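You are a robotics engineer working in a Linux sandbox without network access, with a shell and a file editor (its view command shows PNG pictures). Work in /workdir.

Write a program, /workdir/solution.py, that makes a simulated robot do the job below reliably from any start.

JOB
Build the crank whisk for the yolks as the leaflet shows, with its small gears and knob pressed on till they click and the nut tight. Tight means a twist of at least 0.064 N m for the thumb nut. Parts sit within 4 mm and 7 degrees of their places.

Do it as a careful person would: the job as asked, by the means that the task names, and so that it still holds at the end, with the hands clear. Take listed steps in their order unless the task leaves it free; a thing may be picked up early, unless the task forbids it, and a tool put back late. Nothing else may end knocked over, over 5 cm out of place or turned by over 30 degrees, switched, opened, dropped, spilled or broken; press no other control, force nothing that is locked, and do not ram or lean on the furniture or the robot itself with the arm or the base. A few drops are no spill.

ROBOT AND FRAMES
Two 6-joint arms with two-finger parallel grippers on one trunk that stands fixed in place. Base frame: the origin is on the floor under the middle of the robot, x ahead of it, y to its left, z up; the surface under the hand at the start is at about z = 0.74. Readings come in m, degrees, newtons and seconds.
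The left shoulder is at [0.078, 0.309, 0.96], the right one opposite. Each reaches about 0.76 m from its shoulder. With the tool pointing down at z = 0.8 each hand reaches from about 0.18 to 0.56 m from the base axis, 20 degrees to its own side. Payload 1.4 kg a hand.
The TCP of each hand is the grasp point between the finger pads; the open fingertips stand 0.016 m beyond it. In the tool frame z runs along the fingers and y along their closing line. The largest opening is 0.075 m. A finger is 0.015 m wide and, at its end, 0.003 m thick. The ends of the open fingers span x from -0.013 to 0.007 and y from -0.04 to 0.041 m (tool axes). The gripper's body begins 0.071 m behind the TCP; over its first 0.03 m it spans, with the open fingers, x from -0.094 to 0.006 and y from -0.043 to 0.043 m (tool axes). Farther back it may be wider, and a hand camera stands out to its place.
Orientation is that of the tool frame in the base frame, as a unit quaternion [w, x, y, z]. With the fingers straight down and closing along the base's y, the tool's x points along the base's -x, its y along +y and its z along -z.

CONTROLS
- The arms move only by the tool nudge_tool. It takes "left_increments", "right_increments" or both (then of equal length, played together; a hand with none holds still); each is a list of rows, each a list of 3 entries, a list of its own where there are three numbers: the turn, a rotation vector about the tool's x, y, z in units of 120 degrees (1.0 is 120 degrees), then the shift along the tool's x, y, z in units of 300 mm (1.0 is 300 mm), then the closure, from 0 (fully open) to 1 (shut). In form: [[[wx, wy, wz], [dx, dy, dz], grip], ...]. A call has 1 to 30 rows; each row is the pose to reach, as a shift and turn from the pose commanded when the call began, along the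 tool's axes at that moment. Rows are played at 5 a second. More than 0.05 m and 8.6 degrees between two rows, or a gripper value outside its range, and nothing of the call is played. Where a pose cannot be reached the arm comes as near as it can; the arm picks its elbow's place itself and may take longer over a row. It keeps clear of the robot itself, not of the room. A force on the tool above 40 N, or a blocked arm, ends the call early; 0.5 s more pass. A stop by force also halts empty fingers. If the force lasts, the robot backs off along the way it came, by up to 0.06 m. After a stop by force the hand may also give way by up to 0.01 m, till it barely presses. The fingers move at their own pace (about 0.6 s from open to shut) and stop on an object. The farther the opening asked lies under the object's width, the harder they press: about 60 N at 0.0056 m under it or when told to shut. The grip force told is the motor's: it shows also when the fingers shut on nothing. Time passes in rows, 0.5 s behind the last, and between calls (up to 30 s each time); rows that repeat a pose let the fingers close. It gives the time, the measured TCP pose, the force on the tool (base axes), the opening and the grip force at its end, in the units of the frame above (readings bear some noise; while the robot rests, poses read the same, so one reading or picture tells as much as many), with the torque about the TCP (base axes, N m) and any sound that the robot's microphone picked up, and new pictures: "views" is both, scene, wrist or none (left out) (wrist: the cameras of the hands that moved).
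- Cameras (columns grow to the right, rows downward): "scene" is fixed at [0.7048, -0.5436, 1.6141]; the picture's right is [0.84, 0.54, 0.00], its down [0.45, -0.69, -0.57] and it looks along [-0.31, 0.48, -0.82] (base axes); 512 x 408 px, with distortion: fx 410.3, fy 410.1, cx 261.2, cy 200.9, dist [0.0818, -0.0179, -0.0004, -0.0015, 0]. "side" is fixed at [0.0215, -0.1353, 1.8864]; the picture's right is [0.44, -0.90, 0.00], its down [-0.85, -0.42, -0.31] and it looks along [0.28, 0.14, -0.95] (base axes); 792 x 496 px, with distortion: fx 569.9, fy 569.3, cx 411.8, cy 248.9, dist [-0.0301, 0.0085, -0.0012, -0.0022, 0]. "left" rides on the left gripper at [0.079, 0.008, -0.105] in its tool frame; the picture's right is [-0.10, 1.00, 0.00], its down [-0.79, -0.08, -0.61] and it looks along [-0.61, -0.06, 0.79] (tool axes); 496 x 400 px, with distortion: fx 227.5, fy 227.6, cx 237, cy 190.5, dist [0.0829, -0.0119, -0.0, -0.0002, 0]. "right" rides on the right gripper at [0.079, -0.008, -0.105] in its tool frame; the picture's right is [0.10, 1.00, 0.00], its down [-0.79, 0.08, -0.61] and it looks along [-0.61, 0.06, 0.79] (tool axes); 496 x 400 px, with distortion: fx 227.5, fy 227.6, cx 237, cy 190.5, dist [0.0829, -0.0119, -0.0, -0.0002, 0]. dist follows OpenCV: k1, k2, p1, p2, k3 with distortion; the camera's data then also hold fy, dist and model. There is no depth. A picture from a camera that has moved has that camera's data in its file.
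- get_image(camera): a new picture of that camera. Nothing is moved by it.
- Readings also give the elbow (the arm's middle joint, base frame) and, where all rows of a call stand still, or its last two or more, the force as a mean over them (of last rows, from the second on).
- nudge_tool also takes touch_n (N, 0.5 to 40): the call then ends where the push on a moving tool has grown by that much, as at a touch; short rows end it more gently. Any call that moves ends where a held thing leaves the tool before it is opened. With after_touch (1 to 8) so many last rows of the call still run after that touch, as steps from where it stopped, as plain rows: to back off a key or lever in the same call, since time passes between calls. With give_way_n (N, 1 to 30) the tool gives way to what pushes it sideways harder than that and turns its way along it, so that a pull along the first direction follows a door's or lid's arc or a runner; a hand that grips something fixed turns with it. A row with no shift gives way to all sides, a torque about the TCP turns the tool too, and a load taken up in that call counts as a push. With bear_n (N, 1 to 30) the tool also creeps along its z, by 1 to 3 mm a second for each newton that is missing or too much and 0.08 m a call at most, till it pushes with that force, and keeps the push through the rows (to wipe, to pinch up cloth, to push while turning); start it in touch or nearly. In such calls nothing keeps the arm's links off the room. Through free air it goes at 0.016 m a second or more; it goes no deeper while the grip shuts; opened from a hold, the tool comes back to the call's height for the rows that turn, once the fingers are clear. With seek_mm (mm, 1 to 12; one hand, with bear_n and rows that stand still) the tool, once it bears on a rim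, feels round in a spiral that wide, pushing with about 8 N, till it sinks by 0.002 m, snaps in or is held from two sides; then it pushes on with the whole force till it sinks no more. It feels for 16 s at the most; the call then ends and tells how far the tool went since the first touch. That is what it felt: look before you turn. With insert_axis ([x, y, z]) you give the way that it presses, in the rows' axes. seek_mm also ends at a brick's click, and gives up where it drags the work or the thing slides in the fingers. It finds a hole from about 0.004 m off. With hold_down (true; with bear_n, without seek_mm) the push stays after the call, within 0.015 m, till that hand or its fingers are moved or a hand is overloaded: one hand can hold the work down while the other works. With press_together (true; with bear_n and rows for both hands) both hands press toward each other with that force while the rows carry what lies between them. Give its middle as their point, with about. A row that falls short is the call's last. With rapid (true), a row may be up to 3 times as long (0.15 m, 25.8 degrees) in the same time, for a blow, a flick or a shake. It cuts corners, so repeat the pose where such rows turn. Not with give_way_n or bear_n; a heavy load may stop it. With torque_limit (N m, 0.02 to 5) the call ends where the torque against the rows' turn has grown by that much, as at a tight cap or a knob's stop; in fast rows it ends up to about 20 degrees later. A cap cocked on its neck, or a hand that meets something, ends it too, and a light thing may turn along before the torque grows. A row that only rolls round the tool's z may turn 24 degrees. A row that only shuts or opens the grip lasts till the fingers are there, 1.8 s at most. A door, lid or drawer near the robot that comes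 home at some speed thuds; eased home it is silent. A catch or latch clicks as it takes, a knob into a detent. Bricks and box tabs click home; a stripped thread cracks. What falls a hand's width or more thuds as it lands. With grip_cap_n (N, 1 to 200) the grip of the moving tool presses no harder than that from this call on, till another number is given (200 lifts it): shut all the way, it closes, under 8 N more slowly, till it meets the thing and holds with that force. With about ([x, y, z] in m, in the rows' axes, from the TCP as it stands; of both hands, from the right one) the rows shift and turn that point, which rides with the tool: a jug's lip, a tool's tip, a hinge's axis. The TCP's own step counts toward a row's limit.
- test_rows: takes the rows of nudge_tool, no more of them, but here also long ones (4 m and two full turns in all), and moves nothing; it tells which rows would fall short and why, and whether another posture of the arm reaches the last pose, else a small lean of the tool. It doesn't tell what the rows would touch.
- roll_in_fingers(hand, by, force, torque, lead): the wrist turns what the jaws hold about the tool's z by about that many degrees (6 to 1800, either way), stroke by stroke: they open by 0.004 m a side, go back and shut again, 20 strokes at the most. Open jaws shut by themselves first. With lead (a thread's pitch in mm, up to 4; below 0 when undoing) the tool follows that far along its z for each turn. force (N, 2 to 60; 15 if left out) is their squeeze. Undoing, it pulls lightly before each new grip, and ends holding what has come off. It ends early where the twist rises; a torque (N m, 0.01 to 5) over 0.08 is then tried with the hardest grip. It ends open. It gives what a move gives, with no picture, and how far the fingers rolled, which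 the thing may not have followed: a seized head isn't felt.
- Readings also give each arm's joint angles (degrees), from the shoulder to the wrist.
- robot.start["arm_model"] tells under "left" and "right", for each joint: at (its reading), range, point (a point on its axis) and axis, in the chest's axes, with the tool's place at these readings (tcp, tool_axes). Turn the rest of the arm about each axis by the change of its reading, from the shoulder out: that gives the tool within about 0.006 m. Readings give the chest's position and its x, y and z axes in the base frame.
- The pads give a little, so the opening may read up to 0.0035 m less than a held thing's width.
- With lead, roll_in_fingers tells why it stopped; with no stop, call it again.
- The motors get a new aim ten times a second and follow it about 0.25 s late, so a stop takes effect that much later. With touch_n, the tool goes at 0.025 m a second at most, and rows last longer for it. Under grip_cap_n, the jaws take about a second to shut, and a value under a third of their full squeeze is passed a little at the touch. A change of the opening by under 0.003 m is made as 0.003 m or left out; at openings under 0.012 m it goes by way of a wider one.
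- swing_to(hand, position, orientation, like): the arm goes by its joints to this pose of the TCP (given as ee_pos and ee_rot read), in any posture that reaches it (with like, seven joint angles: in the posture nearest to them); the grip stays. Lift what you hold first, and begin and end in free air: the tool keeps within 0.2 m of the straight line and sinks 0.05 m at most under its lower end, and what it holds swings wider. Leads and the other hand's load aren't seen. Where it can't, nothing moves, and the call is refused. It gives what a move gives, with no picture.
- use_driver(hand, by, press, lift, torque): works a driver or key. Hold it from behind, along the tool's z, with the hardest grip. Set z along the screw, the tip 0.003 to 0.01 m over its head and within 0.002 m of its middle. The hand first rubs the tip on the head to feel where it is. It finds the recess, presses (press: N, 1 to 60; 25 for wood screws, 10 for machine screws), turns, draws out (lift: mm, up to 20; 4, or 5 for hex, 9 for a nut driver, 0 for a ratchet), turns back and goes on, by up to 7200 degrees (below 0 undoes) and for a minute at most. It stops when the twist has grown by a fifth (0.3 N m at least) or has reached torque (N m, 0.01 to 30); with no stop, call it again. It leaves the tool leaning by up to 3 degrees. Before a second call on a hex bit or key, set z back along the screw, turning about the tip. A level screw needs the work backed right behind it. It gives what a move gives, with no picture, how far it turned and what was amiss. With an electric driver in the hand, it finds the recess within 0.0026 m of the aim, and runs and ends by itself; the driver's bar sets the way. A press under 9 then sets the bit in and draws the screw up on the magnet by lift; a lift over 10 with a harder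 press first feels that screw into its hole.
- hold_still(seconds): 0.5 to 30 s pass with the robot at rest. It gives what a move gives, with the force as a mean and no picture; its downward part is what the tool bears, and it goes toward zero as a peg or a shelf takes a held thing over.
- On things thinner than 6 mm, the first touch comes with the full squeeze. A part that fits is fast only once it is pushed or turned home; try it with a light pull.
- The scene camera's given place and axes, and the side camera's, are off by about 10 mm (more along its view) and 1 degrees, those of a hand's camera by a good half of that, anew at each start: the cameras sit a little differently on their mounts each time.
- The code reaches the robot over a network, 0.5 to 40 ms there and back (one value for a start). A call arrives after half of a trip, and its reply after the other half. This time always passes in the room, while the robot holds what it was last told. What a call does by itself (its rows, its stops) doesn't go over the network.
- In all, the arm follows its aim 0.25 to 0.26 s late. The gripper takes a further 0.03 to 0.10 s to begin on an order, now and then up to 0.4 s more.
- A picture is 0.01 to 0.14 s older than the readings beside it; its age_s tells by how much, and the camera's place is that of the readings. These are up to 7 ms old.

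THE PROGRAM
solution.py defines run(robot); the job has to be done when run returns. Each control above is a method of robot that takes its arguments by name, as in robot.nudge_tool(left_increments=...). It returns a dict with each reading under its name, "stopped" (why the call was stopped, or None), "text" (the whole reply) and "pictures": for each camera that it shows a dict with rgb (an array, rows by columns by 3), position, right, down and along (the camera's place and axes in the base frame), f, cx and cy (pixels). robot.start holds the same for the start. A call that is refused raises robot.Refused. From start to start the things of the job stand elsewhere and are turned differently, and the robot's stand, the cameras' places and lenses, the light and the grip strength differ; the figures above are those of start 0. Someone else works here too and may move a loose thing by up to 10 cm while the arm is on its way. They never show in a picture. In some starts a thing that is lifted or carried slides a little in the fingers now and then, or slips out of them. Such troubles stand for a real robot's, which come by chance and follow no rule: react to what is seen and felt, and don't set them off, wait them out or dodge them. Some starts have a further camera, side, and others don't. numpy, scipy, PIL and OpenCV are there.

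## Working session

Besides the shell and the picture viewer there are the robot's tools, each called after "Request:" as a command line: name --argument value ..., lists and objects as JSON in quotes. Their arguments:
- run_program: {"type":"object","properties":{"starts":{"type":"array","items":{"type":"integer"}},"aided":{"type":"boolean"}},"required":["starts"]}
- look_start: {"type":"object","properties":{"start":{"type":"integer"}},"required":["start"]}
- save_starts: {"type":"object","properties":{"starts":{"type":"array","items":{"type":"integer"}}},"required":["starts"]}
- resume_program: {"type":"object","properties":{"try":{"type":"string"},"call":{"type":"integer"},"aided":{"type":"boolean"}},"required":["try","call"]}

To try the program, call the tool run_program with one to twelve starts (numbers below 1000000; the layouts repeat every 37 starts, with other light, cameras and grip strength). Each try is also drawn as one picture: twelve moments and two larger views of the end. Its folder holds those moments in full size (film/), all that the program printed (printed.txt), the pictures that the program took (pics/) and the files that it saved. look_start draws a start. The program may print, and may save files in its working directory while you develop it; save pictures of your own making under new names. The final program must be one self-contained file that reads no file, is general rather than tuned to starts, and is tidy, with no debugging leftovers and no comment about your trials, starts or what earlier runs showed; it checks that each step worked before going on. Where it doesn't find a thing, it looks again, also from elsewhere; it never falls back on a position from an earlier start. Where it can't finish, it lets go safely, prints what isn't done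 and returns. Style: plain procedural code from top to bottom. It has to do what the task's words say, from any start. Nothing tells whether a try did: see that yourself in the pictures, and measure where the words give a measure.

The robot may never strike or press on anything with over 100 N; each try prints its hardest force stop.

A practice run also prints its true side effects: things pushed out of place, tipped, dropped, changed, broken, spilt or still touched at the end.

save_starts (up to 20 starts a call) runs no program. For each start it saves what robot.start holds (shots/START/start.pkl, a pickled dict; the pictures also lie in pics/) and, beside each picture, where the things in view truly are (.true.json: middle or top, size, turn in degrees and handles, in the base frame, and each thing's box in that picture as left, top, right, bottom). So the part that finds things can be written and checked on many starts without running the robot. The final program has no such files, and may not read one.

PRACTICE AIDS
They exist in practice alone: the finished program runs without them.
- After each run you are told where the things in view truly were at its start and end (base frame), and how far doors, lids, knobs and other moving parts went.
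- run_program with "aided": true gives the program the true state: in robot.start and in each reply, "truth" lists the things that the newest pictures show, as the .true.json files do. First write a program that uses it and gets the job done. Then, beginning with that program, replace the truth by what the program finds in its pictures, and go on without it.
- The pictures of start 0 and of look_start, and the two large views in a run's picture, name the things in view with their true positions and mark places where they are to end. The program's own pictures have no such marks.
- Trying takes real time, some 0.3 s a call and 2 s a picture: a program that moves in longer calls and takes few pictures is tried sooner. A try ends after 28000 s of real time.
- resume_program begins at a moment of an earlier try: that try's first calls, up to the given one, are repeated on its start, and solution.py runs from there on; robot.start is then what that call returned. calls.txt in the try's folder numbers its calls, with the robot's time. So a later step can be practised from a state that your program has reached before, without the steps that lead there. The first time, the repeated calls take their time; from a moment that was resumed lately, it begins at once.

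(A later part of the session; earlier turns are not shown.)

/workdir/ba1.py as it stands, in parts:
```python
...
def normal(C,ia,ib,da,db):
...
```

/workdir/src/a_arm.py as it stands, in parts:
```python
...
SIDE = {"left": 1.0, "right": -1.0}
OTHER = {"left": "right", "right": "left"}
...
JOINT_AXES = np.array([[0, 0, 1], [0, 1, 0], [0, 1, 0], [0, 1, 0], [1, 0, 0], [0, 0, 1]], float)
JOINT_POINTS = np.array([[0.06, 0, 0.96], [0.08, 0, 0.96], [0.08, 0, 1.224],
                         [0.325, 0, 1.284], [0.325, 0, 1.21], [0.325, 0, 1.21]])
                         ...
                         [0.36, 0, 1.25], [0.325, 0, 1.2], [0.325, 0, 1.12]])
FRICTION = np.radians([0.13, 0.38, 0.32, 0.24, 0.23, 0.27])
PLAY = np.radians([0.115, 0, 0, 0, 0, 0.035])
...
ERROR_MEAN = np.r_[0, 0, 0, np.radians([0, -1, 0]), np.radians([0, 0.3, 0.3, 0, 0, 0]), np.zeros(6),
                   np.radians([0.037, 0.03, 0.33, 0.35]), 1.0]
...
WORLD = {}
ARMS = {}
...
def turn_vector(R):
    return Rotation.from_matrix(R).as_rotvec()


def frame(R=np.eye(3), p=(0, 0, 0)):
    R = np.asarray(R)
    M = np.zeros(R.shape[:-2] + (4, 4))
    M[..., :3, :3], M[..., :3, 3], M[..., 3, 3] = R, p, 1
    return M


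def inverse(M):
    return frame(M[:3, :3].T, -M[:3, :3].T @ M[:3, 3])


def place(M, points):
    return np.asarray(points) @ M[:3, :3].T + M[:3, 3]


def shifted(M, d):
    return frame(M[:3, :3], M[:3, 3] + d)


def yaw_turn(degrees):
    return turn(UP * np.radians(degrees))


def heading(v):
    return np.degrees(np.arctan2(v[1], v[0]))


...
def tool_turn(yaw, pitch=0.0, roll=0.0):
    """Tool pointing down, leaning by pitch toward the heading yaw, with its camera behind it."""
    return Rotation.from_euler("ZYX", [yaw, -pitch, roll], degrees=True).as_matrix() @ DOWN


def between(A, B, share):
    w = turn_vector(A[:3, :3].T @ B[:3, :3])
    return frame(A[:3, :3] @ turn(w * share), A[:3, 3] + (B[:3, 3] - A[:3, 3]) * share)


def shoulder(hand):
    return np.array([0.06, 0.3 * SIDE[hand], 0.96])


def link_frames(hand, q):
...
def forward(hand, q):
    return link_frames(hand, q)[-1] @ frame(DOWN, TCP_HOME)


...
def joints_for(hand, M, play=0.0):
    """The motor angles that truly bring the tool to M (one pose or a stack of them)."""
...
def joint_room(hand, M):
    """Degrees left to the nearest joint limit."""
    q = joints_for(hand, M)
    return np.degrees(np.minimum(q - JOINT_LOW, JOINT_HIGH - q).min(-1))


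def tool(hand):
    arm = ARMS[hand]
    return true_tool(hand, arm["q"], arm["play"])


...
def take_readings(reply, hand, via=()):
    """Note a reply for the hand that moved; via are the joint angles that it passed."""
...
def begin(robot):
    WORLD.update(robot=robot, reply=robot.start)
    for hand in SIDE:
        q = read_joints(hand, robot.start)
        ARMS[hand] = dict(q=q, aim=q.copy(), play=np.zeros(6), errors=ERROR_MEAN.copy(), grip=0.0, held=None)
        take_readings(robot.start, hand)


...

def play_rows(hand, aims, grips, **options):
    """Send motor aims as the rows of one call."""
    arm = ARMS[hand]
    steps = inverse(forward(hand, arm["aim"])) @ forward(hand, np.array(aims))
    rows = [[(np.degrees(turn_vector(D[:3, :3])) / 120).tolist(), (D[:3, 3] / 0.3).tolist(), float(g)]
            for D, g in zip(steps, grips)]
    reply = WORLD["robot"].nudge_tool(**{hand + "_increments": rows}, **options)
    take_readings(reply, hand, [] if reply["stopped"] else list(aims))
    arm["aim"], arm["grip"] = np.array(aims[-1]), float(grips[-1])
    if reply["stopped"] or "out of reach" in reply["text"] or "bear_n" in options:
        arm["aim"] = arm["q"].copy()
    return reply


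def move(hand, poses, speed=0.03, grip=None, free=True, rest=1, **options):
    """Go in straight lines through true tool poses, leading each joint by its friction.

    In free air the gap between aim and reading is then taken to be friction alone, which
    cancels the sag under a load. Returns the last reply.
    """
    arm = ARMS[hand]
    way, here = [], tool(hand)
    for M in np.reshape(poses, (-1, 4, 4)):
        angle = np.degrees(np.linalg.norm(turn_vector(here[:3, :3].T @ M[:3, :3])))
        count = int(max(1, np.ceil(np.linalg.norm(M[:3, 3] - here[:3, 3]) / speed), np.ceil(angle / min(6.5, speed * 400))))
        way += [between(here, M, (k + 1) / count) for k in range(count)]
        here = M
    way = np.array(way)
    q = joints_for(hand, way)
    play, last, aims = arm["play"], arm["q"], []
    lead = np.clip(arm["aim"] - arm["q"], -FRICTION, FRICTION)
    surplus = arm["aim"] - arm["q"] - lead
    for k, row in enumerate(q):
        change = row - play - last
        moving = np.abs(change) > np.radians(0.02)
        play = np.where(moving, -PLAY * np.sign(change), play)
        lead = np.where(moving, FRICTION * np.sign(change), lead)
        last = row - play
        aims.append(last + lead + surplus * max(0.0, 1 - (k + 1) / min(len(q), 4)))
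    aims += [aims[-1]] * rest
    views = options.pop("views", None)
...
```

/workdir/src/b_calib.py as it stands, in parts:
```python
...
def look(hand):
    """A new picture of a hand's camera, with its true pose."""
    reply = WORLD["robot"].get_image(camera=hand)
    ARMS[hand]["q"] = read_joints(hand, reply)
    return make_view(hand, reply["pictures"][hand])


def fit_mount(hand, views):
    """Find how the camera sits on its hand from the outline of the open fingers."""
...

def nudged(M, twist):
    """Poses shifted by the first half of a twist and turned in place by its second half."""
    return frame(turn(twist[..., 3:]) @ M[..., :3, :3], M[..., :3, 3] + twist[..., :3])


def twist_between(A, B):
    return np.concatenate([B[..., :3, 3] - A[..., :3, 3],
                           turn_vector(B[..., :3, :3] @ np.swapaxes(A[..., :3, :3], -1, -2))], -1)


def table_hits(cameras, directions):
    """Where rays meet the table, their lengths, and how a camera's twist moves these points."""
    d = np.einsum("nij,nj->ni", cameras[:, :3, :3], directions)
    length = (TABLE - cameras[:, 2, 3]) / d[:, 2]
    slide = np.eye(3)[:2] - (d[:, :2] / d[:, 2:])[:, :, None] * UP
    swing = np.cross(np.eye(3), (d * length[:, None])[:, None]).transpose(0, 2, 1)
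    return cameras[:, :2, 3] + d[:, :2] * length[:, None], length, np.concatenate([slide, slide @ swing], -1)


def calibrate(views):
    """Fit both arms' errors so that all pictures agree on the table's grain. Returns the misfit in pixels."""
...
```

```bash
cd /workdir && cat src/c_fit.py; cat src/exp3.py; cat dev.py; cat build.sh
```

```text
CELL = 0.0002
MARCH = np.r_[np.arange(0.0008, 0.012, 0.0008), np.arange(0.012, 0.11, 0.002)]


def filled(outline):
    """A polygon drawn into cells, a little smaller than it is, and the corner of these cells."""
    corner = outline.min(0) - 3 * CELL
    cells = np.zeros(np.ceil((outline.max(0) - corner) / CELL + 4).astype(int)[::-1], np.uint8)
    cv2.fillPoly(cells, [np.round((outline - corner) / CELL).astype(np.int32)], 1)
    return cv2.erode(cells, np.ones((3, 3))) > 0, corner


def revolved(profile, x=0.0, y=0.0, clear=False):
    """A turned shape from (radius, height) in mm, listed up the outside and down the inside."""
    profile = np.array(profile, float) / 1000
    return dict(kind="revolved", profile=profile, at=np.array([x, y, 0]) / 1000, clear=clear,
                cells=filled(np.where(profile == 0, (-2 * CELL, 0), profile)))


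def prism(outline, low, high):
    outline = np.array(outline, float) / 1000
    return dict(kind="prism", outline=outline, low=low / 1000, high=high / 1000, clear=False, cells=filled(outline))


def wire(path, radius):
    return dict(kind="wire", path=np.array(path, float) / 1000, radius=radius / 1000, clear=True)


def inside(solids, points):
    """Which points, given in a part's frame, lie in its opaque shapes."""
    found = np.zeros(points.shape[:-1], bool)
    for solid in solids:
        if solid["clear"]:
            continue
        cells, corner = solid["cells"]
        if solid["kind"] == "revolved":
            u, v = np.hypot(points[..., 0] - solid["at"][0], points[..., 1] - solid["at"][1]), points[..., 2]
            level = True
        else:
            u, v = points[..., 0], points[..., 1]
            level = (points[..., 2] > solid["low"] + CELL) & (points[..., 2] < solid["high"] - CELL)
        column = np.clip((u - corner[0]) / CELL + 0.5, 0, cells.shape[1] - 1).astype(int)
        row = np.clip((v - corner[1]) / CELL + 0.5, 0, cells.shape[0] - 1).astype(int)
        found |= cells[row, column] & level
    return found


def along_lines(starts, ends, spacing):
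    """Points spread along line pieces, with their directions."""
    lengths = np.linalg.norm(ends - starts, axis=1)
    counts = np.maximum(np.round(lengths / spacing), 1).astype(int)
    piece = np.repeat(np.arange(len(counts)), counts)
    share = (np.arange(len(piece)) - (np.cumsum(counts) - counts)[piece] + 0.5) / counts[piece]
    return starts[piece] + (ends - starts)[piece] * share[:, None], (ends - starts)[piece] / lengths[piece, None]


def solid_edges(solid, eye, spacing):
    """Creases and contours of a shape as seen from eye: a list of points with their directions."""
    if solid["kind"] == "prism":
        flat = solid["outline"]
        levels = [np.c_[flat, np.full(len(flat), z)] for z in (solid["low"], solid["high"])]
        return [along_lines(level, np.roll(level, -1, 0), 1.5 * spacing) for level in levels]
    if solid["kind"] == "wire":
        points, tangents = along_lines(solid["path"][:-1], solid["path"][1:], 3 * spacing)
        across = unit(np.cross(tangents, points - eye)) * solid["radius"]
        return [(points + across, tangents), (points - across, tangents)]
    profile, eye = solid["profile"], eye - solid["at"]
    steps = np.roll(profile, -1, 0) - profile
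    normals = unit(steps[:, ::-1] * (1, -1))
    edges = []
    for k, (r, z) in enumerate(profile):
        if r > 0:
            count = int(np.clip(6.3 * r / spacing, 14, 30 + 900 * r))
            angle = np.arange(count) * 2 * np.pi / count
            out = np.stack([np.cos(angle), np.sin(angle), 0 * angle], 1)
            faces = [n[0] * (out @ eye - r) + n[1] * (eye[2] - z) > 0 for n in (normals[k - 1], normals[k])]
            crease = normals[k - 1] @ normals[k] < 0.8
            out = out[(faces[0] != faces[1]) | (crease & (faces[0] | solid["clear"]))]
            edges.append((solid["at"] + r * out + z * UP, out[:, [1, 0, 2]] * (-1, 1, 0)))
        n = normals[k]
        if n[0] > 0.2 and r > 0:
            cosine = (n[0] * r + n[1] * (z - eye[2])) / (n[0] * np.hypot(eye[0], eye[1]) + 1e-9)
            if abs(cosine) < 0.97:
                angle = np.arctan2(eye[1], eye[0]) + np.arccos(cosine) * np.array([-1, 1])
                out = np.stack([np.cos(angle), np.sin(angle), 0 * angle], 1)
                starts = solid["at"] + r * out + z * UP
                edges.append(along_lines(starts, starts + steps[k, 0] * out + steps[k, 1] * UP, spacing))
    return edges


def part_edges(solids, pose, view, covers=(), spacing=0.0015):
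    """The edge points of a part that nothing of itself or of covers hides, with their directions."""
    eye = view["camera"][:3, 3]
    own_eye = place(inverse(pose), eye)
    edges = [edge for solid in solids for edge in solid_edges(solid, own_eye, spacing)]
    points, tangents = (np.concatenate(column) for column in zip(*edges))
    sight = points[:, None] + unit(own_eye - points)[:, None] * MARCH[:, None]
    hidden = inside(solids, sight).any(1)
    for other, other_pose in covers:
        hidden[~hidden] = inside(other, place(inverse(other_pose) @ pose, sight[~hidden])).any(1)
    return place(pose, points[~hidden]), tangents[~hidden] @ pose[:3, :3].T


def edge_pixels(view, points, tangents):
    """Pixels of edge points and the edges' normals there."""
    spots = project(view, points)
    along = project(view, points + 1e-4 * tangents) - spots
    return spots, unit(along[..., ::-1] * (-1, 1) + 1e-9)


def edge_field(view, blur=0.0):
    """For each pixel its edge's direction, doubled in angle; the length tends to 1 at a clear edge."""
    fields = view.setdefault("fields", {})
    if blur not in fields:
        if blur:
            fields[blur] = cv2.GaussianBlur(edge_field(view), (0, 0), blur)
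        else:
            smooth = cv2.GaussianBlur(view["rgb"].astype(np.float32), (0, 0), 0.6)
            level = cv2.GaussianBlur(smooth.mean(-1), (0, 0), 2)[..., None] + 40
            gx, gy = (cv2.Sobel(smooth, -1, a, 1 - a, scale=0.125) / level for a in (1, 0))
            field = np.stack([(gx * gx - gy * gy).mean(-1), (2 * gx * gy).mean(-1)], -1)
            size = (gx * gx + gy * gy).mean(-1, keepdims=True)
            fields[blur] = field / (size + 0.025 ** 2) * view["clear"][..., None]
    return fields[blur]


def agreement(view, spots, normals, blur=0.0):
    field = sample(edge_field(view, blur), spots)
    nx, ny = normals[..., 0], normals[..., 1]
    return field[..., 0] * (nx * nx - ny * ny) + field[..., 1] * 2 * nx * ny


def support(solids, pose, views, covers=()):
    """How well the pictures show a part's edges at a pose, from 0 to 1."""
    total, count = 0.0, 20.0
    for view in views:
        spots, normals = edge_pixels(view, *part_edges(solids, pose, view, covers))
        total += agreement(view, spots, normals).sum()
        count += sample(view["clear"], spots).sum()
    return total / count


def edge_misses(view, spots, normals, reach):
    """How far along their normals the edges in a picture lie from spots, and how sure that is."""
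    offsets = np.arange(-reach - 2, reach + 2.01, 0.25)
    lines = spots[:, None] + normals[:, None] * offsets[:, None]
    along = normals[:, None, ::-1] * (-1, 1)
    colours = sum(sample(view["rgb"], lines + k * along).astype(np.float32) for k in (-1, 0, 1)) / 3
    rise = 4 * gaussian_filter1d(colours, 2.4, 1, order=1)[:, 7:-7]
    strength = np.sqrt((rise ** 2).mean(-1)) / (colours.mean((1, 2))[:, None] + 40)
    before, middle, after, offsets = strength[:, :-2], strength[:, 1:-1], strength[:, 2:], offsets[8:-8]
    merit = (middle >= before) * (middle > after) * middle / (middle + 0.05) * np.exp(-(offsets / reach) ** 2)
    pick = np.arange(len(spots)), merit.argmax(1)
    bend = np.minimum(before[pick] - 2 * middle[pick] + after[pick], -1e-6)
    miss = offsets[pick[1]] + np.clip(0.125 * (before[pick] - after[pick]) / bend, -0.125, 0.125)
    sure = (merit[pick] > 0) * middle[pick] ** 2 / (middle[pick] ** 2 + 0.03 ** 2)
    return miss, sure * (sample(view["clear"], spots + normals * miss[:, None]) > 0.99)


def fit_pose(solids, pose, views, spread, covers=(), reaches=(4, 3, 2, 1.5, 1.5), expected=None):
    """Draw a part's edges onto those in the pictures.

    spread tells how far (mm and degrees, along and about the axes of the views' frame) it may be from expected.
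    """
    expected = pose if expected is None else expected
    prior = np.diag((np.array(spread) * np.r_[[1e-3] * 3, [np.pi / 180] * 3]) ** -2.0)
    for reach in reaches:
        normal, slope = prior.copy(), prior @ twist_between(pose, expected)
        for view in views:
            points, tangents = part_edges(solids, pose, view, covers)
            spots, normals = edge_pixels(view, points, tangents)
            if len(spots) < 5:
                continue
            miss, sure = edge_misses(view, spots, normals, reach)
            shift = ((project(view, points[:, None] + 1e-5 * np.eye(3)) - spots[:, None]) * normals[:, None]).sum(-1)
            J = np.c_[shift / 1e-5, np.cross(points - pose[:3, 3], shift / 1e-5), normals]
            weight = 2 * sure / (1 + (2.5 * miss / reach) ** 2)
            H, g = J.T @ (J * weight[:, None]), J.T @ (miss * weight)
            shake = H[:6, 6:] @ np.linalg.inv(H[6:, 6:] + np.eye(2) / 0.4 ** 2)
            normal += H[:6, :6] - shake @ H[6:, :6]
            slope += g[:6] - shake @ g[6:]
        pose = nudged(pose, np.linalg.solve(normal, slope))
    return pose


def twist_scores(solids, pose, views, covers=(), spacing=0.003):
    """A function that tells for many small twists of a pose how well the pictures show the part there."""
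    seen = []
    for view in views:
        points, tangents = part_edges(solids, pose, view, covers, spacing)
        spots, normals = edge_pixels(view, points, tangents)
        shift = (project(view, points[:, None] + 1e-3 * np.eye(3)) - spots[:, None]) / 1e-3
        moves = np.concatenate([shift, np.cross((points - pose[:3, 3])[..., None], shift, axis=1)], 1)
        seen.append((view, spots[:, None], normals[:, None], moves))

    def scores(twists, blur):
        total, count = 0.0, 10.0
        for view, spots, normals, moves in seen:
            spots = spots + twists @ moves
            total = total + agreement(view, spots, normals, blur).sum(0)
            count = count + 0.7 * sample(view["clear"], spots).sum(0) + 0.3 * len(spots)
        return total / count

    return scores


def search_pose(solids, poses, views, shifts, blur, covers=()):
    """Try each pose with each shift; returns the best shift of each pose as (score, pose), best first."""
    ranked = []
    for pose in poses:
        scores = twist_scores(solids, pose, views, covers)(np.c_[shifts, 0 * shifts], blur)
        ranked.append((scores.max(), shifted(pose, shifts[scores.argmax()])))
    return sorted(ranked, key=lambda entry: -entry[0])


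def hunt_pose(solids, pose, views, spread, covers=(), pivot=None):
    """Narrow a cloud of poses down to the one that the pictures show best."""
    random = np.random.default_rng(0)
    lever = np.zeros(3) if pivot is None else pose[:3, 3] - pivot
    scale = np.array(spread) * np.r_[[1e-3] * 3, [np.pi / 180] * 3]
    scores = twist_scores(solids, pose, views, covers, 0.002)
    cloud = random.normal(size=(900, 6))
    for blur, keep, step in ((2.0, 60, 0.4), (1.0, 40, 0.25), (1.0, 30, 0.15), (0.0, 20, 0.1), (0.0, 10, 0.05),
                             (0.0, 1, 0)):
        twists = cloud * scale
        twists[:, :3] += np.cross(twists[:, 3:], lever)
        best = np.argsort(0.002 * (cloud ** 2).sum(1) - scores(twists, blur))[:keep]
        cloud = np.r_[cloud[best], cloud[random.choice(best, 300)] + step * random.normal(size=(300, 6))]
    return nudged(pose, twists[best[0]])


def shift_grid(reach, step, heights=(0.0,)):
    axis = np.arange(-round(reach / step), round(reach / step) + 1) * step
    return np.array([(x, y, z) for x in axis for y in axis for z in heights if np.hypot(x, y) <= reach + step / 2])

import pickle
SURVEY = np.radians([[49, 12, 14, -31, -39, 71], [40, 28, -13, -20, -27, 62], [32, 25, -16, -26, -1, 50], [30, 23, 10, -18, 27, -53], [19, 48, -28, -23, 34, -72], [23, 38, -34, -18, 6, -79], [-9, -30, 39, -30, -11, -89], [-48, 39, -22, -31, 35, -60], [-35, 44, -38, -14, -1, -66], [-30, 38, -16, -19, 31, -76], [-25, 41, -20, -16, 30, -65], [-6, 32, -27, -26, 0, 11], [-17, 17, 10, -21, -31, 74], [-48, 14, 6, -18, 7, 89]])
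PARK=np.radians([45,-15,15,-20,0,45])
def mirrored(hand,q):
    s=SIDE[hand]; return q*(s,1,1,1,s,s)
def swing(hand,q,grip=None):
    a=ARMS[hand]['aim']; P=forward(hand,np.linspace(a,q,41))
    n=int(np.ceil(max(1,40*np.linalg.norm(np.diff(P[:,:3,3],axis=0),axis=1).max()/.04,40*np.degrees(np.linalg.norm(twist_between(P[:-1],P[1:])[:,3:],axis=1).max())/7.5)))
    aims=list(np.linspace(a,q,n+1)[1:])+[q,q]
    for k in range(0,len(aims),30): r=play_rows(hand,aims[k:k+30],[ARMS[hand]['grip'] if grip is None else grip]*len(aims[k:k+30]))
    return r
def survey():
    V=[]
    for h in ('right','left'):
        swing(OTHER[h],mirrored(OTHER[h],PARK))
        for k,q in enumerate(SURVEY):
            r=swing(h,mirrored(h,q),float(k%2)); V.append(look(h))
            if r['stopped']: print('stop',h,k,r['stopped'])
    swing('left',PARK,0.)
    a=calibrate(V); m=[fit_mount(h,V) for h in SIDE]; b=calibrate(V); print('cal',a,m,b)
    return V
def slim(V): return [{k:x for k,x in v.items() if k not in('features','matches','clear')} for v in V]
def all_truth(T,r):
    for t in r.get('truth',[]):
        if not any(u['name']==t['name'] and np.linalg.norm(np.subtract(u['centre'],t['centre']))<.01 for u in T): T.append(t)
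def run(robot):
    begin(robot); V=survey(); tr=robot.start['truth']; L=[]
    pickle.dump((slim(V),tr,{h:(ARMS[h]['errors'],ARMS[h]['mount']) for h in SIDE}),open('survey.pkl','wb'))
    h='left'; arm=ARMS[h]; rng=np.random.default_rng(0)
    def rows(aims,tag):
        play_rows(h,aims,[0]*len(aims)); q0=arm['q'].copy(); look(h); L.append((tag,aims[-1],arm['q'].copy(),q0))
    move(h,frame(tool_turn(-20),[.44,.2,.92])); q0=arm['q'].copy()
    for k in list(range(0,10))+list(range(10,-10,-1))+list(range(-10,10)): rows([q0+FRICTION*k*.2]*2,'ramp')
    for name,amps in (('d1',np.linspace(1.8,.7,24)*(-1)**np.arange(24)),('d2',np.repeat(np.linspace(1.6,.7,14)*(-1)**np.arange(14),2)),('d3',np.repeat(np.linspace(1.5,.8,6)*(-1)**np.arange(6),2))):
        for t in range(4):
            play_rows(h,[q0+rng.normal(0,.02,6)]*2,[0,0]); rows([q0+FRICTION*a for a in amps]+[q0],name)
    for t in range(12):
        d=rng.normal(0,.015,6); play_rows(h,[q0+d]*2,[0,0]); n=(3,6,12)[t%3]; sg=np.sign(q0-arm['q']); q1=arm['q'].copy()
        rows([q0+(q1-q0)*(1-(k+1)/n)**2+FRICTION*sg for k in range(n)],('ease',n,sg,q0))
    B=np.array([t for t in tr if t['name']=='beating bowl'][0]['centre'])
    for t in tr:
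        if t['name'] not in('beating bowl','gear lid','gear cover'): continue
        c=np.array(t['centre']); h='left' if c[1]>0.0 else 'right'; az=heading(c-shoulder(h)); n=0
        for yaw,pitch,back,z in ((0,-10,.0,.86),(70,0,0,.86),(-70,0,0,.86),(0,15,0.02,.86),(40,10,.03,.86),(-40,10,.03,.86),(100,10,0.02,.86),(-100,10,.02,.86),(0,40,.05,.86),(0,-25,-.02,.89)):
            R=tool_turn(az+yaw,pitch); M=frame(R,np.r_[c[:2],z]-back*yaw_turn(az+yaw)[:,0])
            if joint_room(h,M)<2: continue
            up=lambda A: frame(A[:3,:3],[A[0,3],A[1,3],max(A[2,3],.89)])
            if joint_room(h,up(M))<0: continue
            move(h,up(tool(h))); swing(h,joints_for(h,up(M)),1.); move(h,M,rest=2); V.append(look(h)); V[-1]['tag']=t['name']
        move(h,up(tool(h))); swing(h,mirrored(h,PARK))
    print(calibrate(V))
    pickle.dump((slim(V),tr,{h:(ARMS[h]['errors'],ARMS[h]['mount']) for h in SIDE},L),open('log.pkl','wb'))
import glob,pickle,time,sys,os
for _f in sorted(glob.glob('/workdir/src/[a-y]_*.py')): exec(compile(open(_f).read(),_f,'exec'))
np.set_printoptions(precision=2,suppress=True,linewidth=170)
def reset():
    for h in SIDE: ARMS[h]=dict(errors=ERROR_MEAN.copy(),held=None)
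def bgr(im): return cv2.cvtColor(im,cv2.COLOR_RGB2BGR)
def tile(ims,cols,path='/workdir/tmp/a.png'):
    H=max(i.shape[0] for i in ims); W=max(i.shape[1] for i in ims); rows=(len(ims)+cols-1)//cols
    M=np.zeros((rows*H,cols*W,3),np.uint8)
    for k,i in enumerate(ims): M[k//cols*H:k//cols*H+i.shape[0],k%cols*W:k%cols*W+i.shape[1]]=i if i.ndim==3 else i[...,None]
    cv2.imwrite(path,bgr(M))
def show_err(h):
    e=ARMS[h]['errors']; sc=np.r_[[1000]*3,[57.3]*9,[1000]*3,[57.3]*7,1]; at=0 if h=='left' else 23
    print(h,e*sc); print('  +-',np.sqrt(np.diag(WORLD['doubt']))[at:at+23]*sc)
def virt(v,P,size,px=300,gamma=.75):
    """upright virtual pinhole view centred on P"""
    eye=v['camera'][:3,3]; d=unit(P-eye); r=unit(np.cross(d,UP)); dn=np.cross(d,r); a=(np.arange(px)-px/2+.5)*size/px
    uv=project(v,P+a[None,:,None]*r+a[:,None,None]*dn).astype(np.float32)
    im=cv2.remap(v['rgb'],uv,None,cv2.INTER_CUBIC); im=(255*(im/255)**gamma).astype(np.uint8)
    def to(Q):
        X=np.asarray(Q)-eye; X=X/(X@d)[...,None]*np.linalg.norm(P-eye); return np.stack([X@r,X@dn],-1)*px/size+px/2-.5
    return im,to
def overlay(v,solids,pose,size,px=300,covers=(),centre=None,label=''):
    P,_=part_edges(solids,pose,v,covers); c=(P.min(0)+P.max(0))/2 if centre is None else centre
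    im,to=virt(v,c,size,px)
    for p in to(P): cv2.circle(im,tuple(np.round(p*8).astype(int)),6,(255,0,255),-1,cv2.LINE_AA,3)
    cv2.putText(im,label,(3,12),0,.4,(255,255,0)); return im
def load(name):
    D=pickle.load(open(name,'rb')); V,tr,E=D[:3]; reset()
    for h in SIDE: ARMS[h]['errors']=E[h][0] if isinstance(E[h],tuple) else E[h]; ARMS[h]['mount']=None
    for v in V: v['clear']=clear_area(v); v.setdefault('tag','survey')
    return V,tr
#!/bin/bash
# build.sh [extra files]: concatenates src/[a-y]_*.py and the extras into solution.py
cd /workdir; cat src/[a-y]_*.py "$@" > solution.py; python3 -m py_compile solution.py && wc -l solution.py
```

```bash
cd /workdir && cat dims.py; cat meas.py; cat mont.py; ls runs; ls runs/007_start0; cat shots/0/pics/*scene*.true.json | head -c 3000
```

```text
from meas import *
def teeth(n,root,tip,wr,wt):
    out=[]
    for k in range(n):
        R=yaw_turn(360*k/n)[:2,:2]; out+=[R@p for p in ((root,-wr),(tip,-wt),(tip,wt),(root,wr))]
    return out
def rounded(x0,x1,w,n=5):
    return [(x0,-w)]+[(x1+w*np.sin(a),-w*np.cos(a)) for a in np.linspace(0,np.pi,n+2)]+[(x0,w)]
M={}
M['beating bowl']=(dict(b0=61,br=61.8,bz=6,ro=69.5,ri=66.8,rz=88,w0=57,sx=21,sy=16,sr=8.8,sz=25,cr=5.8,hr=2.9,hz=22),lambda p:[
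  revolved([(0,0),(p.b0,0),(p.br,p.bz),(0,p.bz)]),revolved([(p.w0,p.bz+.01),(p.ro,p.rz),(p.ri,p.rz),(p.w0-2.7,p.bz+.01)],clear=True)]+[revolved([(0,5),(p.sr,5),(p.sr,p.sz),(p.cr,p.sz),(p.hr,p.hz),(p.hr,7),(0,7)],s*p.sx,-p.sy) for s in(-1,1)])
M['gear lid']=(dict(r0=73,z0=11,ro=73.5,zt=20.5,ri=68.5,zp=14.5,hr=3.6,py=25,pr=4,pz=69,tr=2.8,tz=79,hw=10,h1=127,hl=11,hh=24,sy=16),lambda p:[
  revolved([(0,p.z0),(p.r0,p.z0),(p.ro,p.zt),(p.ri,p.zt),(p.ri,p.zp),(0,p.zp)]),revolved([(0,p.zp-1),(p.pr,p.zp-1),(p.pr,p.pz),(p.tr,p.pz+.5),(p.tr,p.tz),(0,p.tz)],0,p.py),
  prism([(-73,-p.hw),(-73,p.hw),(-p.h1,p.hw),(-p.h1,-p.hw)],p.hl,p.hh)]+[revolved([(0,p.zp-.1),(p.hr,p.zp-.1),(p.hr,p.zp+.05),(0,p.zp+.05)],s*21,-p.sy) for s in(-1,1)])
M['gear cover']=(dict(r=67.5,z=19.5,cy=25,ro=17,ri=11.5,zt=34.7,zb=22),lambda p:[revolved([(0,0),(p.r,0),(p.r,p.z),(0,p.z)],clear=True),revolved([(p.ri,p.zb),(p.ro,p.zb),(p.ro,p.zt),(p.ri,p.zt)],0,p.cy)])
M['small gear']=(dict(root=9,tip=13.4,wr=2,wt=.8,z=10,hr=7.3,hz=16,ch=1),lambda p:[prism(teeth(12,p.root,p.tip,p.wr,p.wt),0,p.z),revolved([(0,p.z-.01),(p.hr,p.z-.01),(p.hr,p.hz-1),(p.hr-p.ch,p.hz),(0,p.hz)])])
M['drive gear']=(dict(root=31,tip=35,wr=2,wt=.8,z=10,hr=10,hz=36,sr=8,sz=52,br=4.6),lambda p:[prism(teeth(33,p.root,p.tip,p.wr,p.wt),0,p.z),revolved([(p.br,p.z-.01),(p.hr,p.z-.01),(p.hr,p.hz),(p.sr,p.hz),(p.sr,p.sz),(p.br,p.sz)])])
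M['thumb nut']=(dict(fr=13.5,fz=3,r=12.5,z=15,hr=3),lambda p:[revolved([(p.hr,0),(p.fr,0),(p.fr,p.fz),(p.r,p.fz+.5),(p.r,p.z),(p.hr,p.z)])])
M['crank knob']=(dict(r0=8.8,r1=9.1,z1=15,r2=11.3,z2=21,r3=12.4,z3=30,r4=10,z4=35.5,r5=6,z5=38,hr=4,cr=6),lambda p:[revolved([(p.cr,0),(p.r0,0),(p.r1+.001,p.z1),(p.r2,p.z2),(p.r3,p.z3),(p.r4,p.z4),(p.r5,p.z5),(0,p.z5),(0,16),(p.hr,16),(p.hr,2)])])
M['crank arm']=(dict(ro=15,ri=8.2,z=14,w=7,L=58,t=2.5,t0=0.01,pr=3.7,pz=18,tr=2.3,tz=20,px=58),lambda p:[revolved([(p.ri,0),(p.ro,0),(p.ro,p.z),(p.ri,p.z)]),prism(rounded(12,p.L,p.w),p.t0,p.t),revolved([(0,1),(p.pr,1),(p.pr,p.pz),(p.tr,p.tz),(0,p.tz)],p.px,0)])
M['wire beater']=(dict(r=2.8,L=98,pz=2,pr=1.3,z0=20,r1=15,z1=22.5,r2=19.5,z2=33,r3=18.5,z3=46,r4=12,z4=57,z5=66),lambda p:[revolved([(0,0),(p.pr,0),(p.r,p.pz),(p.r,p.L),(0,p.L)])]+[
  wire([(r*np.cos(a),r*np.sin(a),z) for r,z in((3,p.z0),(p.r1,p.z1),(p.r2,p.z2),(p.r3,p.z3),(p.r4,p.z4),(3,p.z5))],.9) for a in (np.arange(6)+.5)*np.pi/3])
from types import SimpleNamespace as NS
def build(name,p=None): return M[name][1](NS(**(p or M[name][0])))
def initial(name,t,U):
    S=build(name); c=np.array(t['centre']); h=t['size'][2]; cands=[]
    if name=='crank knob' or name=='wire beater':
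        for y in range(0,360,10):
            R=yaw_turn(y)@turn([0,np.radians(t['tilt']),0]); cands.append(frame(R,c-R[:,2]*h/2))
    elif t['tilt']>2: return None,0
    else:
        R=yaw_turn(t['yaw']); off={'gear lid':.0265,'crank arm':-.025}.get(name,0)
        cands=[frame(R@yaw_turn(d),c-UP*h/2+R[:,0]*off) for d in {'small gear':range(0,30,5),'drive gear':(0,2.5,5,7.5)}.get(name,(0,))]
    r=search_pose(S,cands,U[:4],shift_grid(.018,.0015),1.2); best=[]
    for sc,pose in r[:3]:
        pose=hunt_pose(S,pose,U,[2,2,1,3,3,5],pivot=pose[:3,3]+pose[:3,2]*h/2)
        pose=fit_pose(S,pose,U,[3,3,3,5,5,5]); best.append((support(S,pose,U),len(best),pose))
    b=max(best); return b[2],b[0]
def refine(name,I,its=(3,2.5,2,1.5,1.5,1.5,1.5)):
    p0=M[name][0]; p=dict(p0); keys=list(p); n=len(keys)
    for reach in its:
        S=build(name,p); Sd=[build(name,{**p,k:p[k]+1e-4}) for k in keys]
        H=np.zeros((n+6*len(I),)*2); g=np.zeros(len(H)); H[:n,:n]+=np.eye(n)*2; g[:n]+=2*np.array([p0[k]-p[k] for k in keys])
        for i,ins in enumerate(I):
            pose=ins['pose']; ix=np.r_[:n,n+6*i:n+6*i+6]; pr=np.array([1e4,1e4,1e4,10,10,10.]); H[ix[n:],ix[n:]]+=pr
            if ins['flat'] is not None:
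                w=np.array([0,0,1/.00001**2,1/.0005**2,1/.0005**2,0]); H[ix[n:],ix[n:]]+=w; g[ix[n:]]+=w*np.r_[0,0,ins['flat']-pose[2,3],np.cross(pose[:3,2],UP)]
            for v in ins['U']:
                eye=place(inverse(pose),v['camera'][:3,3]); raw=lambda S:[np.concatenate(c) for c in zip(*[e for s in S for e in solid_edges(s,eye,.0012)])]
                P,T=raw(S); vis=~inside(S,P[:,None]+unit(eye-P)[:,None]*MARCH[:,None]).any(1)
                D=[]
                for s in Sd:
                    Q=raw(s)[0]; D.append((Q-P)[vis]/1e-4 if Q.shape==P.shape else 0*P[vis])
                D=np.array(D)@pose[:3,:3].T; D[np.abs(D).max(-1)>.01]=0; P=place(pose,P[vis]); T=T[vis]@pose[:3,:3].T
                sp,nm=edge_pixels(v,P,T); miss,sure=edge_misses(v,sp,nm,reach)
                sh=((project(v,P[:,None]+1e-5*np.eye(3))-sp[:,None])*nm[:,None]).sum(-1)/1e-5
                J=np.c_[(D*sh).sum(-1).T,sh,np.cross(P-pose[:3,3],sh),nm]; w=2*sure/(1+(2.5*miss/reach)**2)
                A=J.T@(J*w[:,None]); b=J.T@(miss*w); K=A[:-2,-2:]@np.linalg.inv(A[-2:,-2:]+np.eye(2)/.16)
                H[np.ix_(ix,ix)]+=A[:-2,:-2]-K@A[-2:,:-2]; g[ix]+=b[:-2]-K@b[-2:]
        x=np.linalg.solve(H,g)
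        for j,k in enumerate(keys): p[k]+=x[j]
        for i,ins in enumerate(I): ins['pose']=nudged(ins['pose'],x[n+6*i:n+6*i+6])
    sd=np.sqrt(np.diag(np.linalg.inv(H)))[:n]
    print(name,' '.join(f'{k}={p[k]:.2f}'+('?' if s>.2 else '') for k,s in zip(keys,sd))); return p
if __name__=='__main__':
    D=[load(f) for f in SETS]; ims=[]
    for name in sys.argv[1:]:
        I=[]
        for V,tr in D:
            for t in tr:
                if t['name']!=name: continue
                U=near_views(V,np.array(t['centre']),6,.28 if max(t["size"])>.06 else .24)
                if len(U)<3: continue
                pose,sc=initial(name,t,U)
                if pose is not None and sc>.15: I.append(dict(pose=pose,U=U,flat=round(t['foot_top_z'][0],2) if t['tilt']<2 else None,t=t))
        p=refine(name,I); S=build(name,p); print('  ',[(round(float(support(S,i["pose"],i["U"])),2),round(angle_between(i['pose'][:3,2],UP))) for i in I])
        for k in range(5):
            i=I[k%len(I)]; ims.append(overlay(i['U'][(k*2)%len(i['U'])],S,i['pose'],max(i['t']['size'])*1.1+.008,360))
    tile(ims,5)
from dev import *
SETS=['tmp/cal11.pkl','tmp/cal28.pkl','tmp/cal35.pkl']+[f'runs/007_start{s}/log.pkl' for s in (0,2,35)]
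def near_views(V,P,n=8,dmax=.27):
    L=[(np.linalg.norm(P-v['camera'][:3,3]),i) for i,v in enumerate(V) if v['tag']!='gripper' and (sample(v['clear'],project(v,P+shift_grid(.01,.01)))>.9).mean()>.7]
    return [V[i] for d,i in sorted(L)[:n] if d<dmax]
def ring_score(views,c,rs,zs,R=np.eye(3),blur=0.0):
    a=np.arange(72)*np.pi/36; out=np.stack([np.cos(a),np.sin(a),0*a],1); tot=0; cnt=1e-3
    for v in views:
        P=c+(rs[None,:,None,None]*out+zs[:,None,None,None]*UP)@R.T
        sp,n=edge_pixels(v,P,(out[:,[1,0,2]]*(-1,1,0))@R.T); g=sample(v['grad'],sp) if 'grad' in v else None
        if g is None:
            sm=cv2.GaussianBlur(v['rgb'].astype(np.float32),(0,0),.5); v['grad']=np.concatenate([cv2.Sobel(sm,-1,1,0,scale=.125),cv2.Sobel(sm,-1,0,1,scale=.125)],-1)[...,[1,4]]*v['clear'][...,None]; g=sample(v['grad'],sp)
        s=np.abs((g*n).sum(-1))-np.abs((g*n[...,::-1]*(-1,1)).sum(-1)); tot=tot+(np.sign(s)*np.sqrt(np.abs(s))).sum(-1); cnt=cnt+72
    return tot/cnt
def heat(S,rs,zs,k,label=''):
    im=cv2.applyColorMap(np.clip((S[::-1]/S.max())*255,0,255).astype(np.uint8),cv2.COLORMAP_TURBO)[...,::-1]; im=cv2.resize(im,None,fx=k,fy=k,interpolation=1).copy()
    from scipy.ndimage import maximum_filter
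    for j,i in zip(*np.nonzero((S==maximum_filter(S,(13,5)))&(S>.3*S.max()))): cv2.putText(im,f'{rs[i]*1000:.1f},{zs[j]*1000:.1f}',(i*k-15,(len(zs)-j)*k),0,.36,(255,255,255))
    cv2.putText(im,label,(3,12),0,.45,(255,255,255)); return im
def centre_on(views,c,rs,zs,reach=.024):
    best=None
    for step,re,blur in ((.002,reach,1.5),(.0005,.002,0),(.0002,.0006,0)):
        res=[]
        for r in rs:
            ring=[revolved([(0,-.01),(r,-.01),(r,0),(0,0)][1:],clear=True)]
            a=np.arange(40)*np.pi/20; out=np.stack([np.cos(a),np.sin(a),0*a],1); G=shift_grid(re,step,zs); tot=0
            for v in views:
                sp,n=edge_pixels(v,c+G[:,None]+out*r/1000,out[:,[1,0,2]]*(-1,1,0)); tot=tot+agreement(v,sp,n,blur).mean(1)
            res.append((tot.max()/len(views),tuple(G[tot.argmax()]),r))
        s,g,r=max(res); c=c+g; zs=np.arange(-2,3)*step; rs=r+np.arange(-2,3)*step*500
    return c,r,s
import sys,cv2,numpy as np
# usage: mont.py out cols scale files...
out=sys.argv[1]; cols=int(sys.argv[2]); sc=float(sys.argv[3]); fs=sys.argv[4:]
ims=[]
for f in fs:
    crop=None
    if '@' in f: f,c=f.split('@'); crop=list(map(int,c.split(',')))
    im=cv2.imread(f)
    if crop: im=im[crop[1]:crop[3],crop[0]:crop[2]]
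    im=cv2.resize(im,None,fx=sc,fy=sc,interpolation=cv2.INTER_CUBIC if sc>=1 else cv2.INTER_AREA)
    cv2.putText(im,f.split('/')[-1][:-4],(4,14),0,0.5,(0,255,255),1); ims.append(im)
H=max(i.shape[0] for i in ims); W=max(i.shape[1] for i in ims)
rows=(len(ims)+cols-1)//cols
M=np.zeros((rows*H,cols*W,3),np.uint8)
for k,i in enumerate(ims): M[k//cols*H:k//cols*H+i.shape[0],k%cols*W:k%cols*W+i.shape[1]]=i
cv2.imwrite(out,M)
003_start1
004_start0
005_start0
005_start11
005_start23
006_start11
006_start28
006_start35
007_start0
007_start2
007_start35
calls.txt
film
film.png
log.pkl
pics
printed.txt
solution.py
survey.pkl
{"time_s": 0.0, "things": [{"name": "beating bowl", "centre": [0.359, 0.053, 0.784], "size": [0.141, 0.141, 0.088], "yaw": -85.0, "tilt": 0, "foot_top_z": [0.74, 0.828], "box": [237, 137, 292, 196]}, {"name": "wire beater", "centre": [0.257, 0.521, 0.755], "size": [0.04, 0.035, 0.098], "yaw": -172.0, "tilt": 105, "foot_top_z": [0.717, 0.792], "box": [306, 61, 317, 75]}, {"name": "wire beater", "centre": [0.485, 0.121, 0.755], "size": [0.04, 0.035, 0.098], "yaw": 7.0, "tilt": 105, "foot_top_z": [0.726, 0.784], "box": [309, 162, 326, 193]}, {"name": "gear lid", "centre": [0.435, 0.416, 0.789], "size": [0.202, 0.149, 0.079], "yaw": -136.0, "tilt": 0, "foot_top_z": [0.75, 0.829], "handles": [[0.49, 0.468, 0.768]], "box": [313, 87, 380, 124]}, {"name": "drive gear", "centre": [0.558, -0.351, 0.771], "size": [0.067, 0.067, 0.052], "yaw": 93.0, "tilt": 10, "foot_top_z": [0.739, 0.803], "box": [225, 326, 260, 363]}, {"name": "gear cover", "centre": [0.332, -0.27, 0.767], "size": [0.135, 0.135, 0.035], "yaw": 175.0, "tilt": 0, "foot_top_z": [0.75, 0.785], "box": [150, 233, 211, 291]}, {"name": "crank arm", "centre": [0.227, -0.049, 0.75], "size": [0.08, 0.03, 0.02], "yaw":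 41.0, "tilt": 0, "foot_top_z": [0.74, 0.76], "box": [186, 176, 217, 188]}, {"name": "small gear", "centre": [0.444, -0.137, 0.758], "size": [0.023, 0.023, 0.016], "yaw": -70.0, "tilt": 0, "foot_top_z": [0.75, 0.766], "box": [248, 236, 259, 247]}, {"name": "small gear", "centre": [0.322, -0.158, 0.758], "size": [0.023, 0.023, 0.016], "yaw": 130.0, "tilt": 0, "foot_top_z": [0.75, 0.766], "box": [201, 219, 212, 231]}, {"name": "thumb nut", "centre": [0.356, -0.38, 0.754], "size": [0.027, 0.027, 0.015], "yaw": 8.0, "tilt": 36, "foot_top_z": [0.738, 0.77], "box": [152, 299, 166, 314]}, {"name": "crank knob", "centre": [0.384, -0.028, 0.752], "size": [0.025, 0.025, 0.038], "yaw": -107.0, "tilt": 82, "foot_top_z": [0.732, 0.772], "box": [248, 194, 263, 207]}, {"name": "beater board", "centre": [0.348, 0.352, 0.753], "size": [0.25, 0.29, 0.026], "yaw": -94.0, "tilt": 0, "foot_top_z": [0.74, 0.766], "box": [250, 70, 372, 157]}, {"name": "gear board", "centre": [0.384, -0.239, 0.745], "size": [0.27, 0.31, 0.01], "yaw": -94.0, "tilt": 0, "foot_top_z": [0.74, 0.75], "box": [117, 195, 294, 354]}]}
```

View /workdir/start0/pics/000_scene.png

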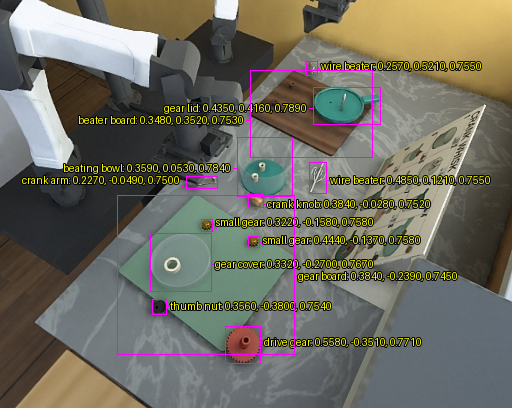

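View /workdir/start0/pics/000_side.png

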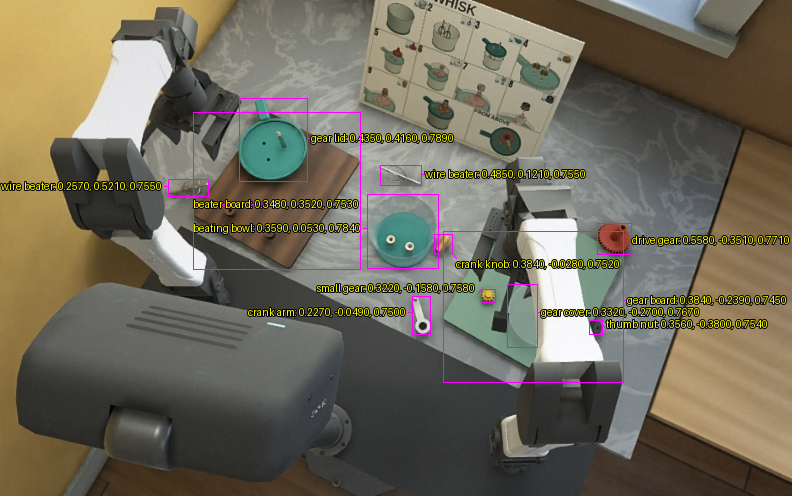

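```bash
cd /workdir && python3 - <<'EOF'
import re
s=open('src/a_arm.py').read()
i=s.index('def play_rows(')
s=s[:i]+'''def play_rows(hand, aims, grips, **options):
    """Send motor aims as the rows of one call."""
    arm = ARMS[hand]
    steps = inverse(forward(hand, arm["aim"])) @ forward(hand, np.array(aims))
    rows = [[(np.degrees(turn_vector(D[:3, :3])) / 120).tolist(), (D[:3, 3] / 0.3).tolist(), float(g)]
            for D, g in zip(steps, grips)]
    reply = WORLD["robot"].nudge_tool(**{hand + "_increments": rows}, **options)
    take_readings(reply, hand, [] if reply["stopped"] else list(aims))
    arm["aim"], arm["grip"] = np.array(aims[-1]), float(grips[-1])
    if reply["stopped"] or "out of reach" in reply["text"]:
        arm["aim"] = arm["q"].copy()
    return reply


def jacobian(hand, q, point):
    """How each joint shifts a point of the tool and turns the tool, as columns."""
    links = link_frames(hand, q)
    axes = np.array([M[:3, :3] @ axis for M, axis in zip(links, JOINT_AXES)])
    pivots = np.array([place(M, p) for M, p in zip(links, JOINT_POINTS)])
    return np.c_[np.cross(axes, point - pivots), axes].T


def row_count(hand, a, b, speed):
    """Rows needed between two postures at a speed in metres per row."""
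    poses = forward(hand, np.linspace(a, b, 21))
    steps = twist_between(poses[:-1], poses[1:])
    shift, angle = np.linalg.norm(steps[:, :3], axis=1).max(), np.degrees(np.linalg.norm(steps[:, 3:], axis=1).max())
    return int(np.ceil(max(1, 20 * shift / speed, 20 * angle / min(7.0, 400 * speed))))


def drive(hand, way, extra=0.0, free=True, grip=None, rest=1, **options):
    """Pass joint angles row by row, leading each joint by its friction, its play and its sag.

    extra is added to the aims, to push. After a move in free air the sag is reckoned anew.
    """
    arm = ARMS[hand]
    play, last, aims = arm["play"], arm["q"], []
    lead = np.clip(arm["aim"] - arm["q"] - arm["sag"], -FRICTION, FRICTION)
    for row in way:
        change = row - play - last
        moving = np.abs(change) > np.radians(0.02)
        play = np.where(moving, -PLAY * np.sign(change), play)
        lead = np.where(moving, FRICTION * np.sign(change), lead)
        last = np.where(moving, row - play, last)
        aims.append(last + lead + arm["sag"])
    aims = list(np.array(aims) + extra)
    aims += [aims[-1]] * rest
    for first in range(0, len(aims), 30):
        part = aims[first:first + 30]
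        reply = play_rows(hand, part, [arm["grip"] if grip is None else grip] * len(part), **options)
        if reply["stopped"]:
            return reply
    if free:
        arm["sag"] = arm["sag"] + 0.6 * (last - arm["q"])
    return reply


def swing(hand, postures, speed=0.035, **options):
    """Go by the joints through postures, easing into the last one."""
    way = [ARMS[hand]["q"]]
    for q in np.reshape(postures, (-1, 6)):
        way += list(np.linspace(way[-1], q, row_count(hand, way[-1], q, speed) + 1)[1:])
    ease = [way[-1] + (way[-2] - way[-1]) * share for share in (0.4, 0.1, 0)]
    return drive(hand, way[1:-1] + ease, **options)


def move(hand, goal, speed=0.012, **options):
    """Go in a straight line to a true tool pose, easing in."""
    here = tool(hand)
    count = row_count(hand, ARMS[hand]["q"], joints_for(hand, goal), speed)
    shares = np.r_[1:count, count - 0.4, count - 0.1, count] / count
    return drive(hand, joints_for(hand, np.array([between(here, goal, s) for s in shares])), **options)


def set_grip(hand, grip, cap=None, **options):
    if cap is not None:
        options["grip_cap_n"] = cap
    return play_rows(hand, [ARMS[hand]["aim"]] * 3, [grip] * 3, **options)
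'''
s=s.replace("FRICTION = np.radians([0.13, 0.38, 0.32, 0.24, 0.23, 0.27])","FRICTION = np.radians([0.07, 0.35, 0.12, 0.13, 0.13, 0.13])")
s=s.replace("play=np.zeros(6), errors=ERROR_MEAN.copy(), grip=0.0, held=None)","play=np.zeros(6), sag=np.zeros(6), errors=ERROR_MEAN.copy(),\n                          grip=0.0, held=None)")
b=open('src/b_calib.py').read()
i=b.index('def nudged('); j=b.index('def table_hits(')
s=s.replace('def shoulder(hand):',b[i:j]+'def shoulder(hand):')
open('src/b_calib.py','w').write(b[:i]+b[j:])
open('src/a_arm.py','w').write(s)
EOF
cat > src/exp4.py <<'EOF'

import pickle
SURVEY = np.radians([[49, 12, 14, -31, -39, 71], [40, 28, -13, -20, -27, 62], [32, 25, -16, -26, -1, 50], [30, 23, 10, -18, 27, -53], [19, 48, -28, -23, 34, -72], [23, 38, -34, -18, 6, -79], [-9, -30, 39, -30, -11, -89], [-48, 39, -22, -31, 35, -60], [-35, 44, -38, -14, -1, -66], [-30, 38, -16, -19, 31, -76], [-25, 41, -20, -16, 30, -65], [-6, 32, -27, -26, 0, 11], [-17, 17, 10, -21, -31, 74], [-48, 14, 6, -18, 7, 89]])
PARK=np.radians([45,-15,15,-20,0,45])
def mirrored(hand,q):
    s=SIDE[hand]; return q*(s,1,1,1,s,s)
def survey():
    V=[]
    for h in ('right','left'):
        swing(OTHER[h],mirrored(OTHER[h],PARK))
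        for k,q in enumerate(SURVEY):
            r=swing(h,mirrored(h,q),grip=float(k%2),rest=2); V.append(look(h))
            if r['stopped']: print('stop',h,k,r['stopped'])
    swing('left',PARK,grip=0.)
    a=calibrate(V); m=[fit_mount(h,V) for h in SIDE]; b=calibrate(V); print('cal',round(b,2))
    return V
def slim(V): return [{k:x for k,x in v.items() if k not in('features','matches','clear','fields')} for v in V]
def run(robot):
    begin(robot); V=survey(); tr=robot.start['truth']; L=[]
    for c in ('scene',):
        for t in robot.get_image(camera=c)['truth']:
            if not any(u['name']==t['name'] and np.linalg.norm(np.subtract(u['centre'],t['centre']))<.01 for u in tr): tr.append(t)
    pickle.dump((slim(V),tr,{h:(ARMS[h]['errors'],ARMS[h]['mount']) for h in SIDE}),open('survey.pkl','wb'))
    h='left'; arm=ARMS[h]; rng=np.random.default_rng(int(1e4*abs(tr[0]['centre'][0])))
    def note(tag,M):
        r=WORLD['reply']; q0=arm['q'].copy(); L.append(dict(tag=tag,M=M,tool=tool(h),aim=arm['aim'].copy(),q=q0,sag=arm['sag'].copy(),F=r['left_force'],T=r['left_wrist_torque'],stopped=r['stopped'],text=r['text']))
    for t in range(3):
        while True:
            M=frame(tool_turn(rng.uniform(-70,30),rng.uniform(0,40)),[rng.uniform(.35,.5),rng.uniform(.1,.3),.93])
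            if joint_room(h,M)>4: break
        swing(h,joints_for(h,M),grip=1.); note('swing',M)
        for k in range(3):
            M=shifted(M,np.r_[rng.normal(0,.0015,2),0]); move(h,M); note('side',M)
            M=shifted(M,[0,0,-.012]); move(h,M,.003); note('down',M)
    B=np.array([t for t in tr if t['name']=='beating bowl'][0]['centre'])
    best=(0,)
    for k in range(3000):
        p=np.r_[B[0]+rng.uniform(-.12,.05),B[1]+rng.uniform(-.2,.2),.755]
        d=min([np.linalg.norm(p[:2]-t['centre'][:2])-max(t['size'])/2-(.06 if 'bowl' in t['name'] or 'lid' in t['name'] else 0) for t in tr if 'board' not in t['name'] and 'leaf' not in t['name']])
        for t in tr:
            if 'board' in t['name']:
                u=np.abs(yaw_turn(-t['yaw'])[:2,:2]@(p[:2]-t['centre'][:2]))-np.array(t['size'][:2])/2; d=min(d,u.max()+.01)
        M=frame(tool_turn(heading(p-B),10),p)
        if d>best[0] and min(joint_room(h,M),joint_room(h,shifted(M,[0,0,.14])))>3: best=(d,M)
    if best[0]>.025:
        M=best[1]; swing(h,joints_for(h,shifted(M,[0,0,.14]))); move(h,shifted(M,[0,0,.01]),.02); note('hover',M)
        for z in (4,2,0,-2,-4,-8): 
            G=shifted(M,[0,0,z/1000]); move(h,G,.002,free=z>2); note('touch',G)
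        q=arm['q'].copy(); J=jacobian(h,q,tool(h)[:3,3]); K=np.array([80,80,80,40,10,10.])
        for F in ([0,0,-5],[0,0,-10],[3,0,-10],[0,3,-10],[0,0,-15],[0,0,-20],[0,0,-25],[0,0,-10]):
            d=J[:3].T@F/K; r=play_rows(h,list(np.linspace(arm['aim'],q+d+arm['sag'],6)[1:])+[q+d+arm['sag']]*3,[1]*8); note(('push',F),M)
            if r['stopped']: break
        play_rows(h,list(np.linspace(arm['aim'],q,6)[1:]),[1]*5); move(h,shifted(M,[0,0,.14]))
    pickle.dump(L,open('log.pkl','wb'))
EOF
./build.sh src/exp4.py
```

```text
833 solution.py
```

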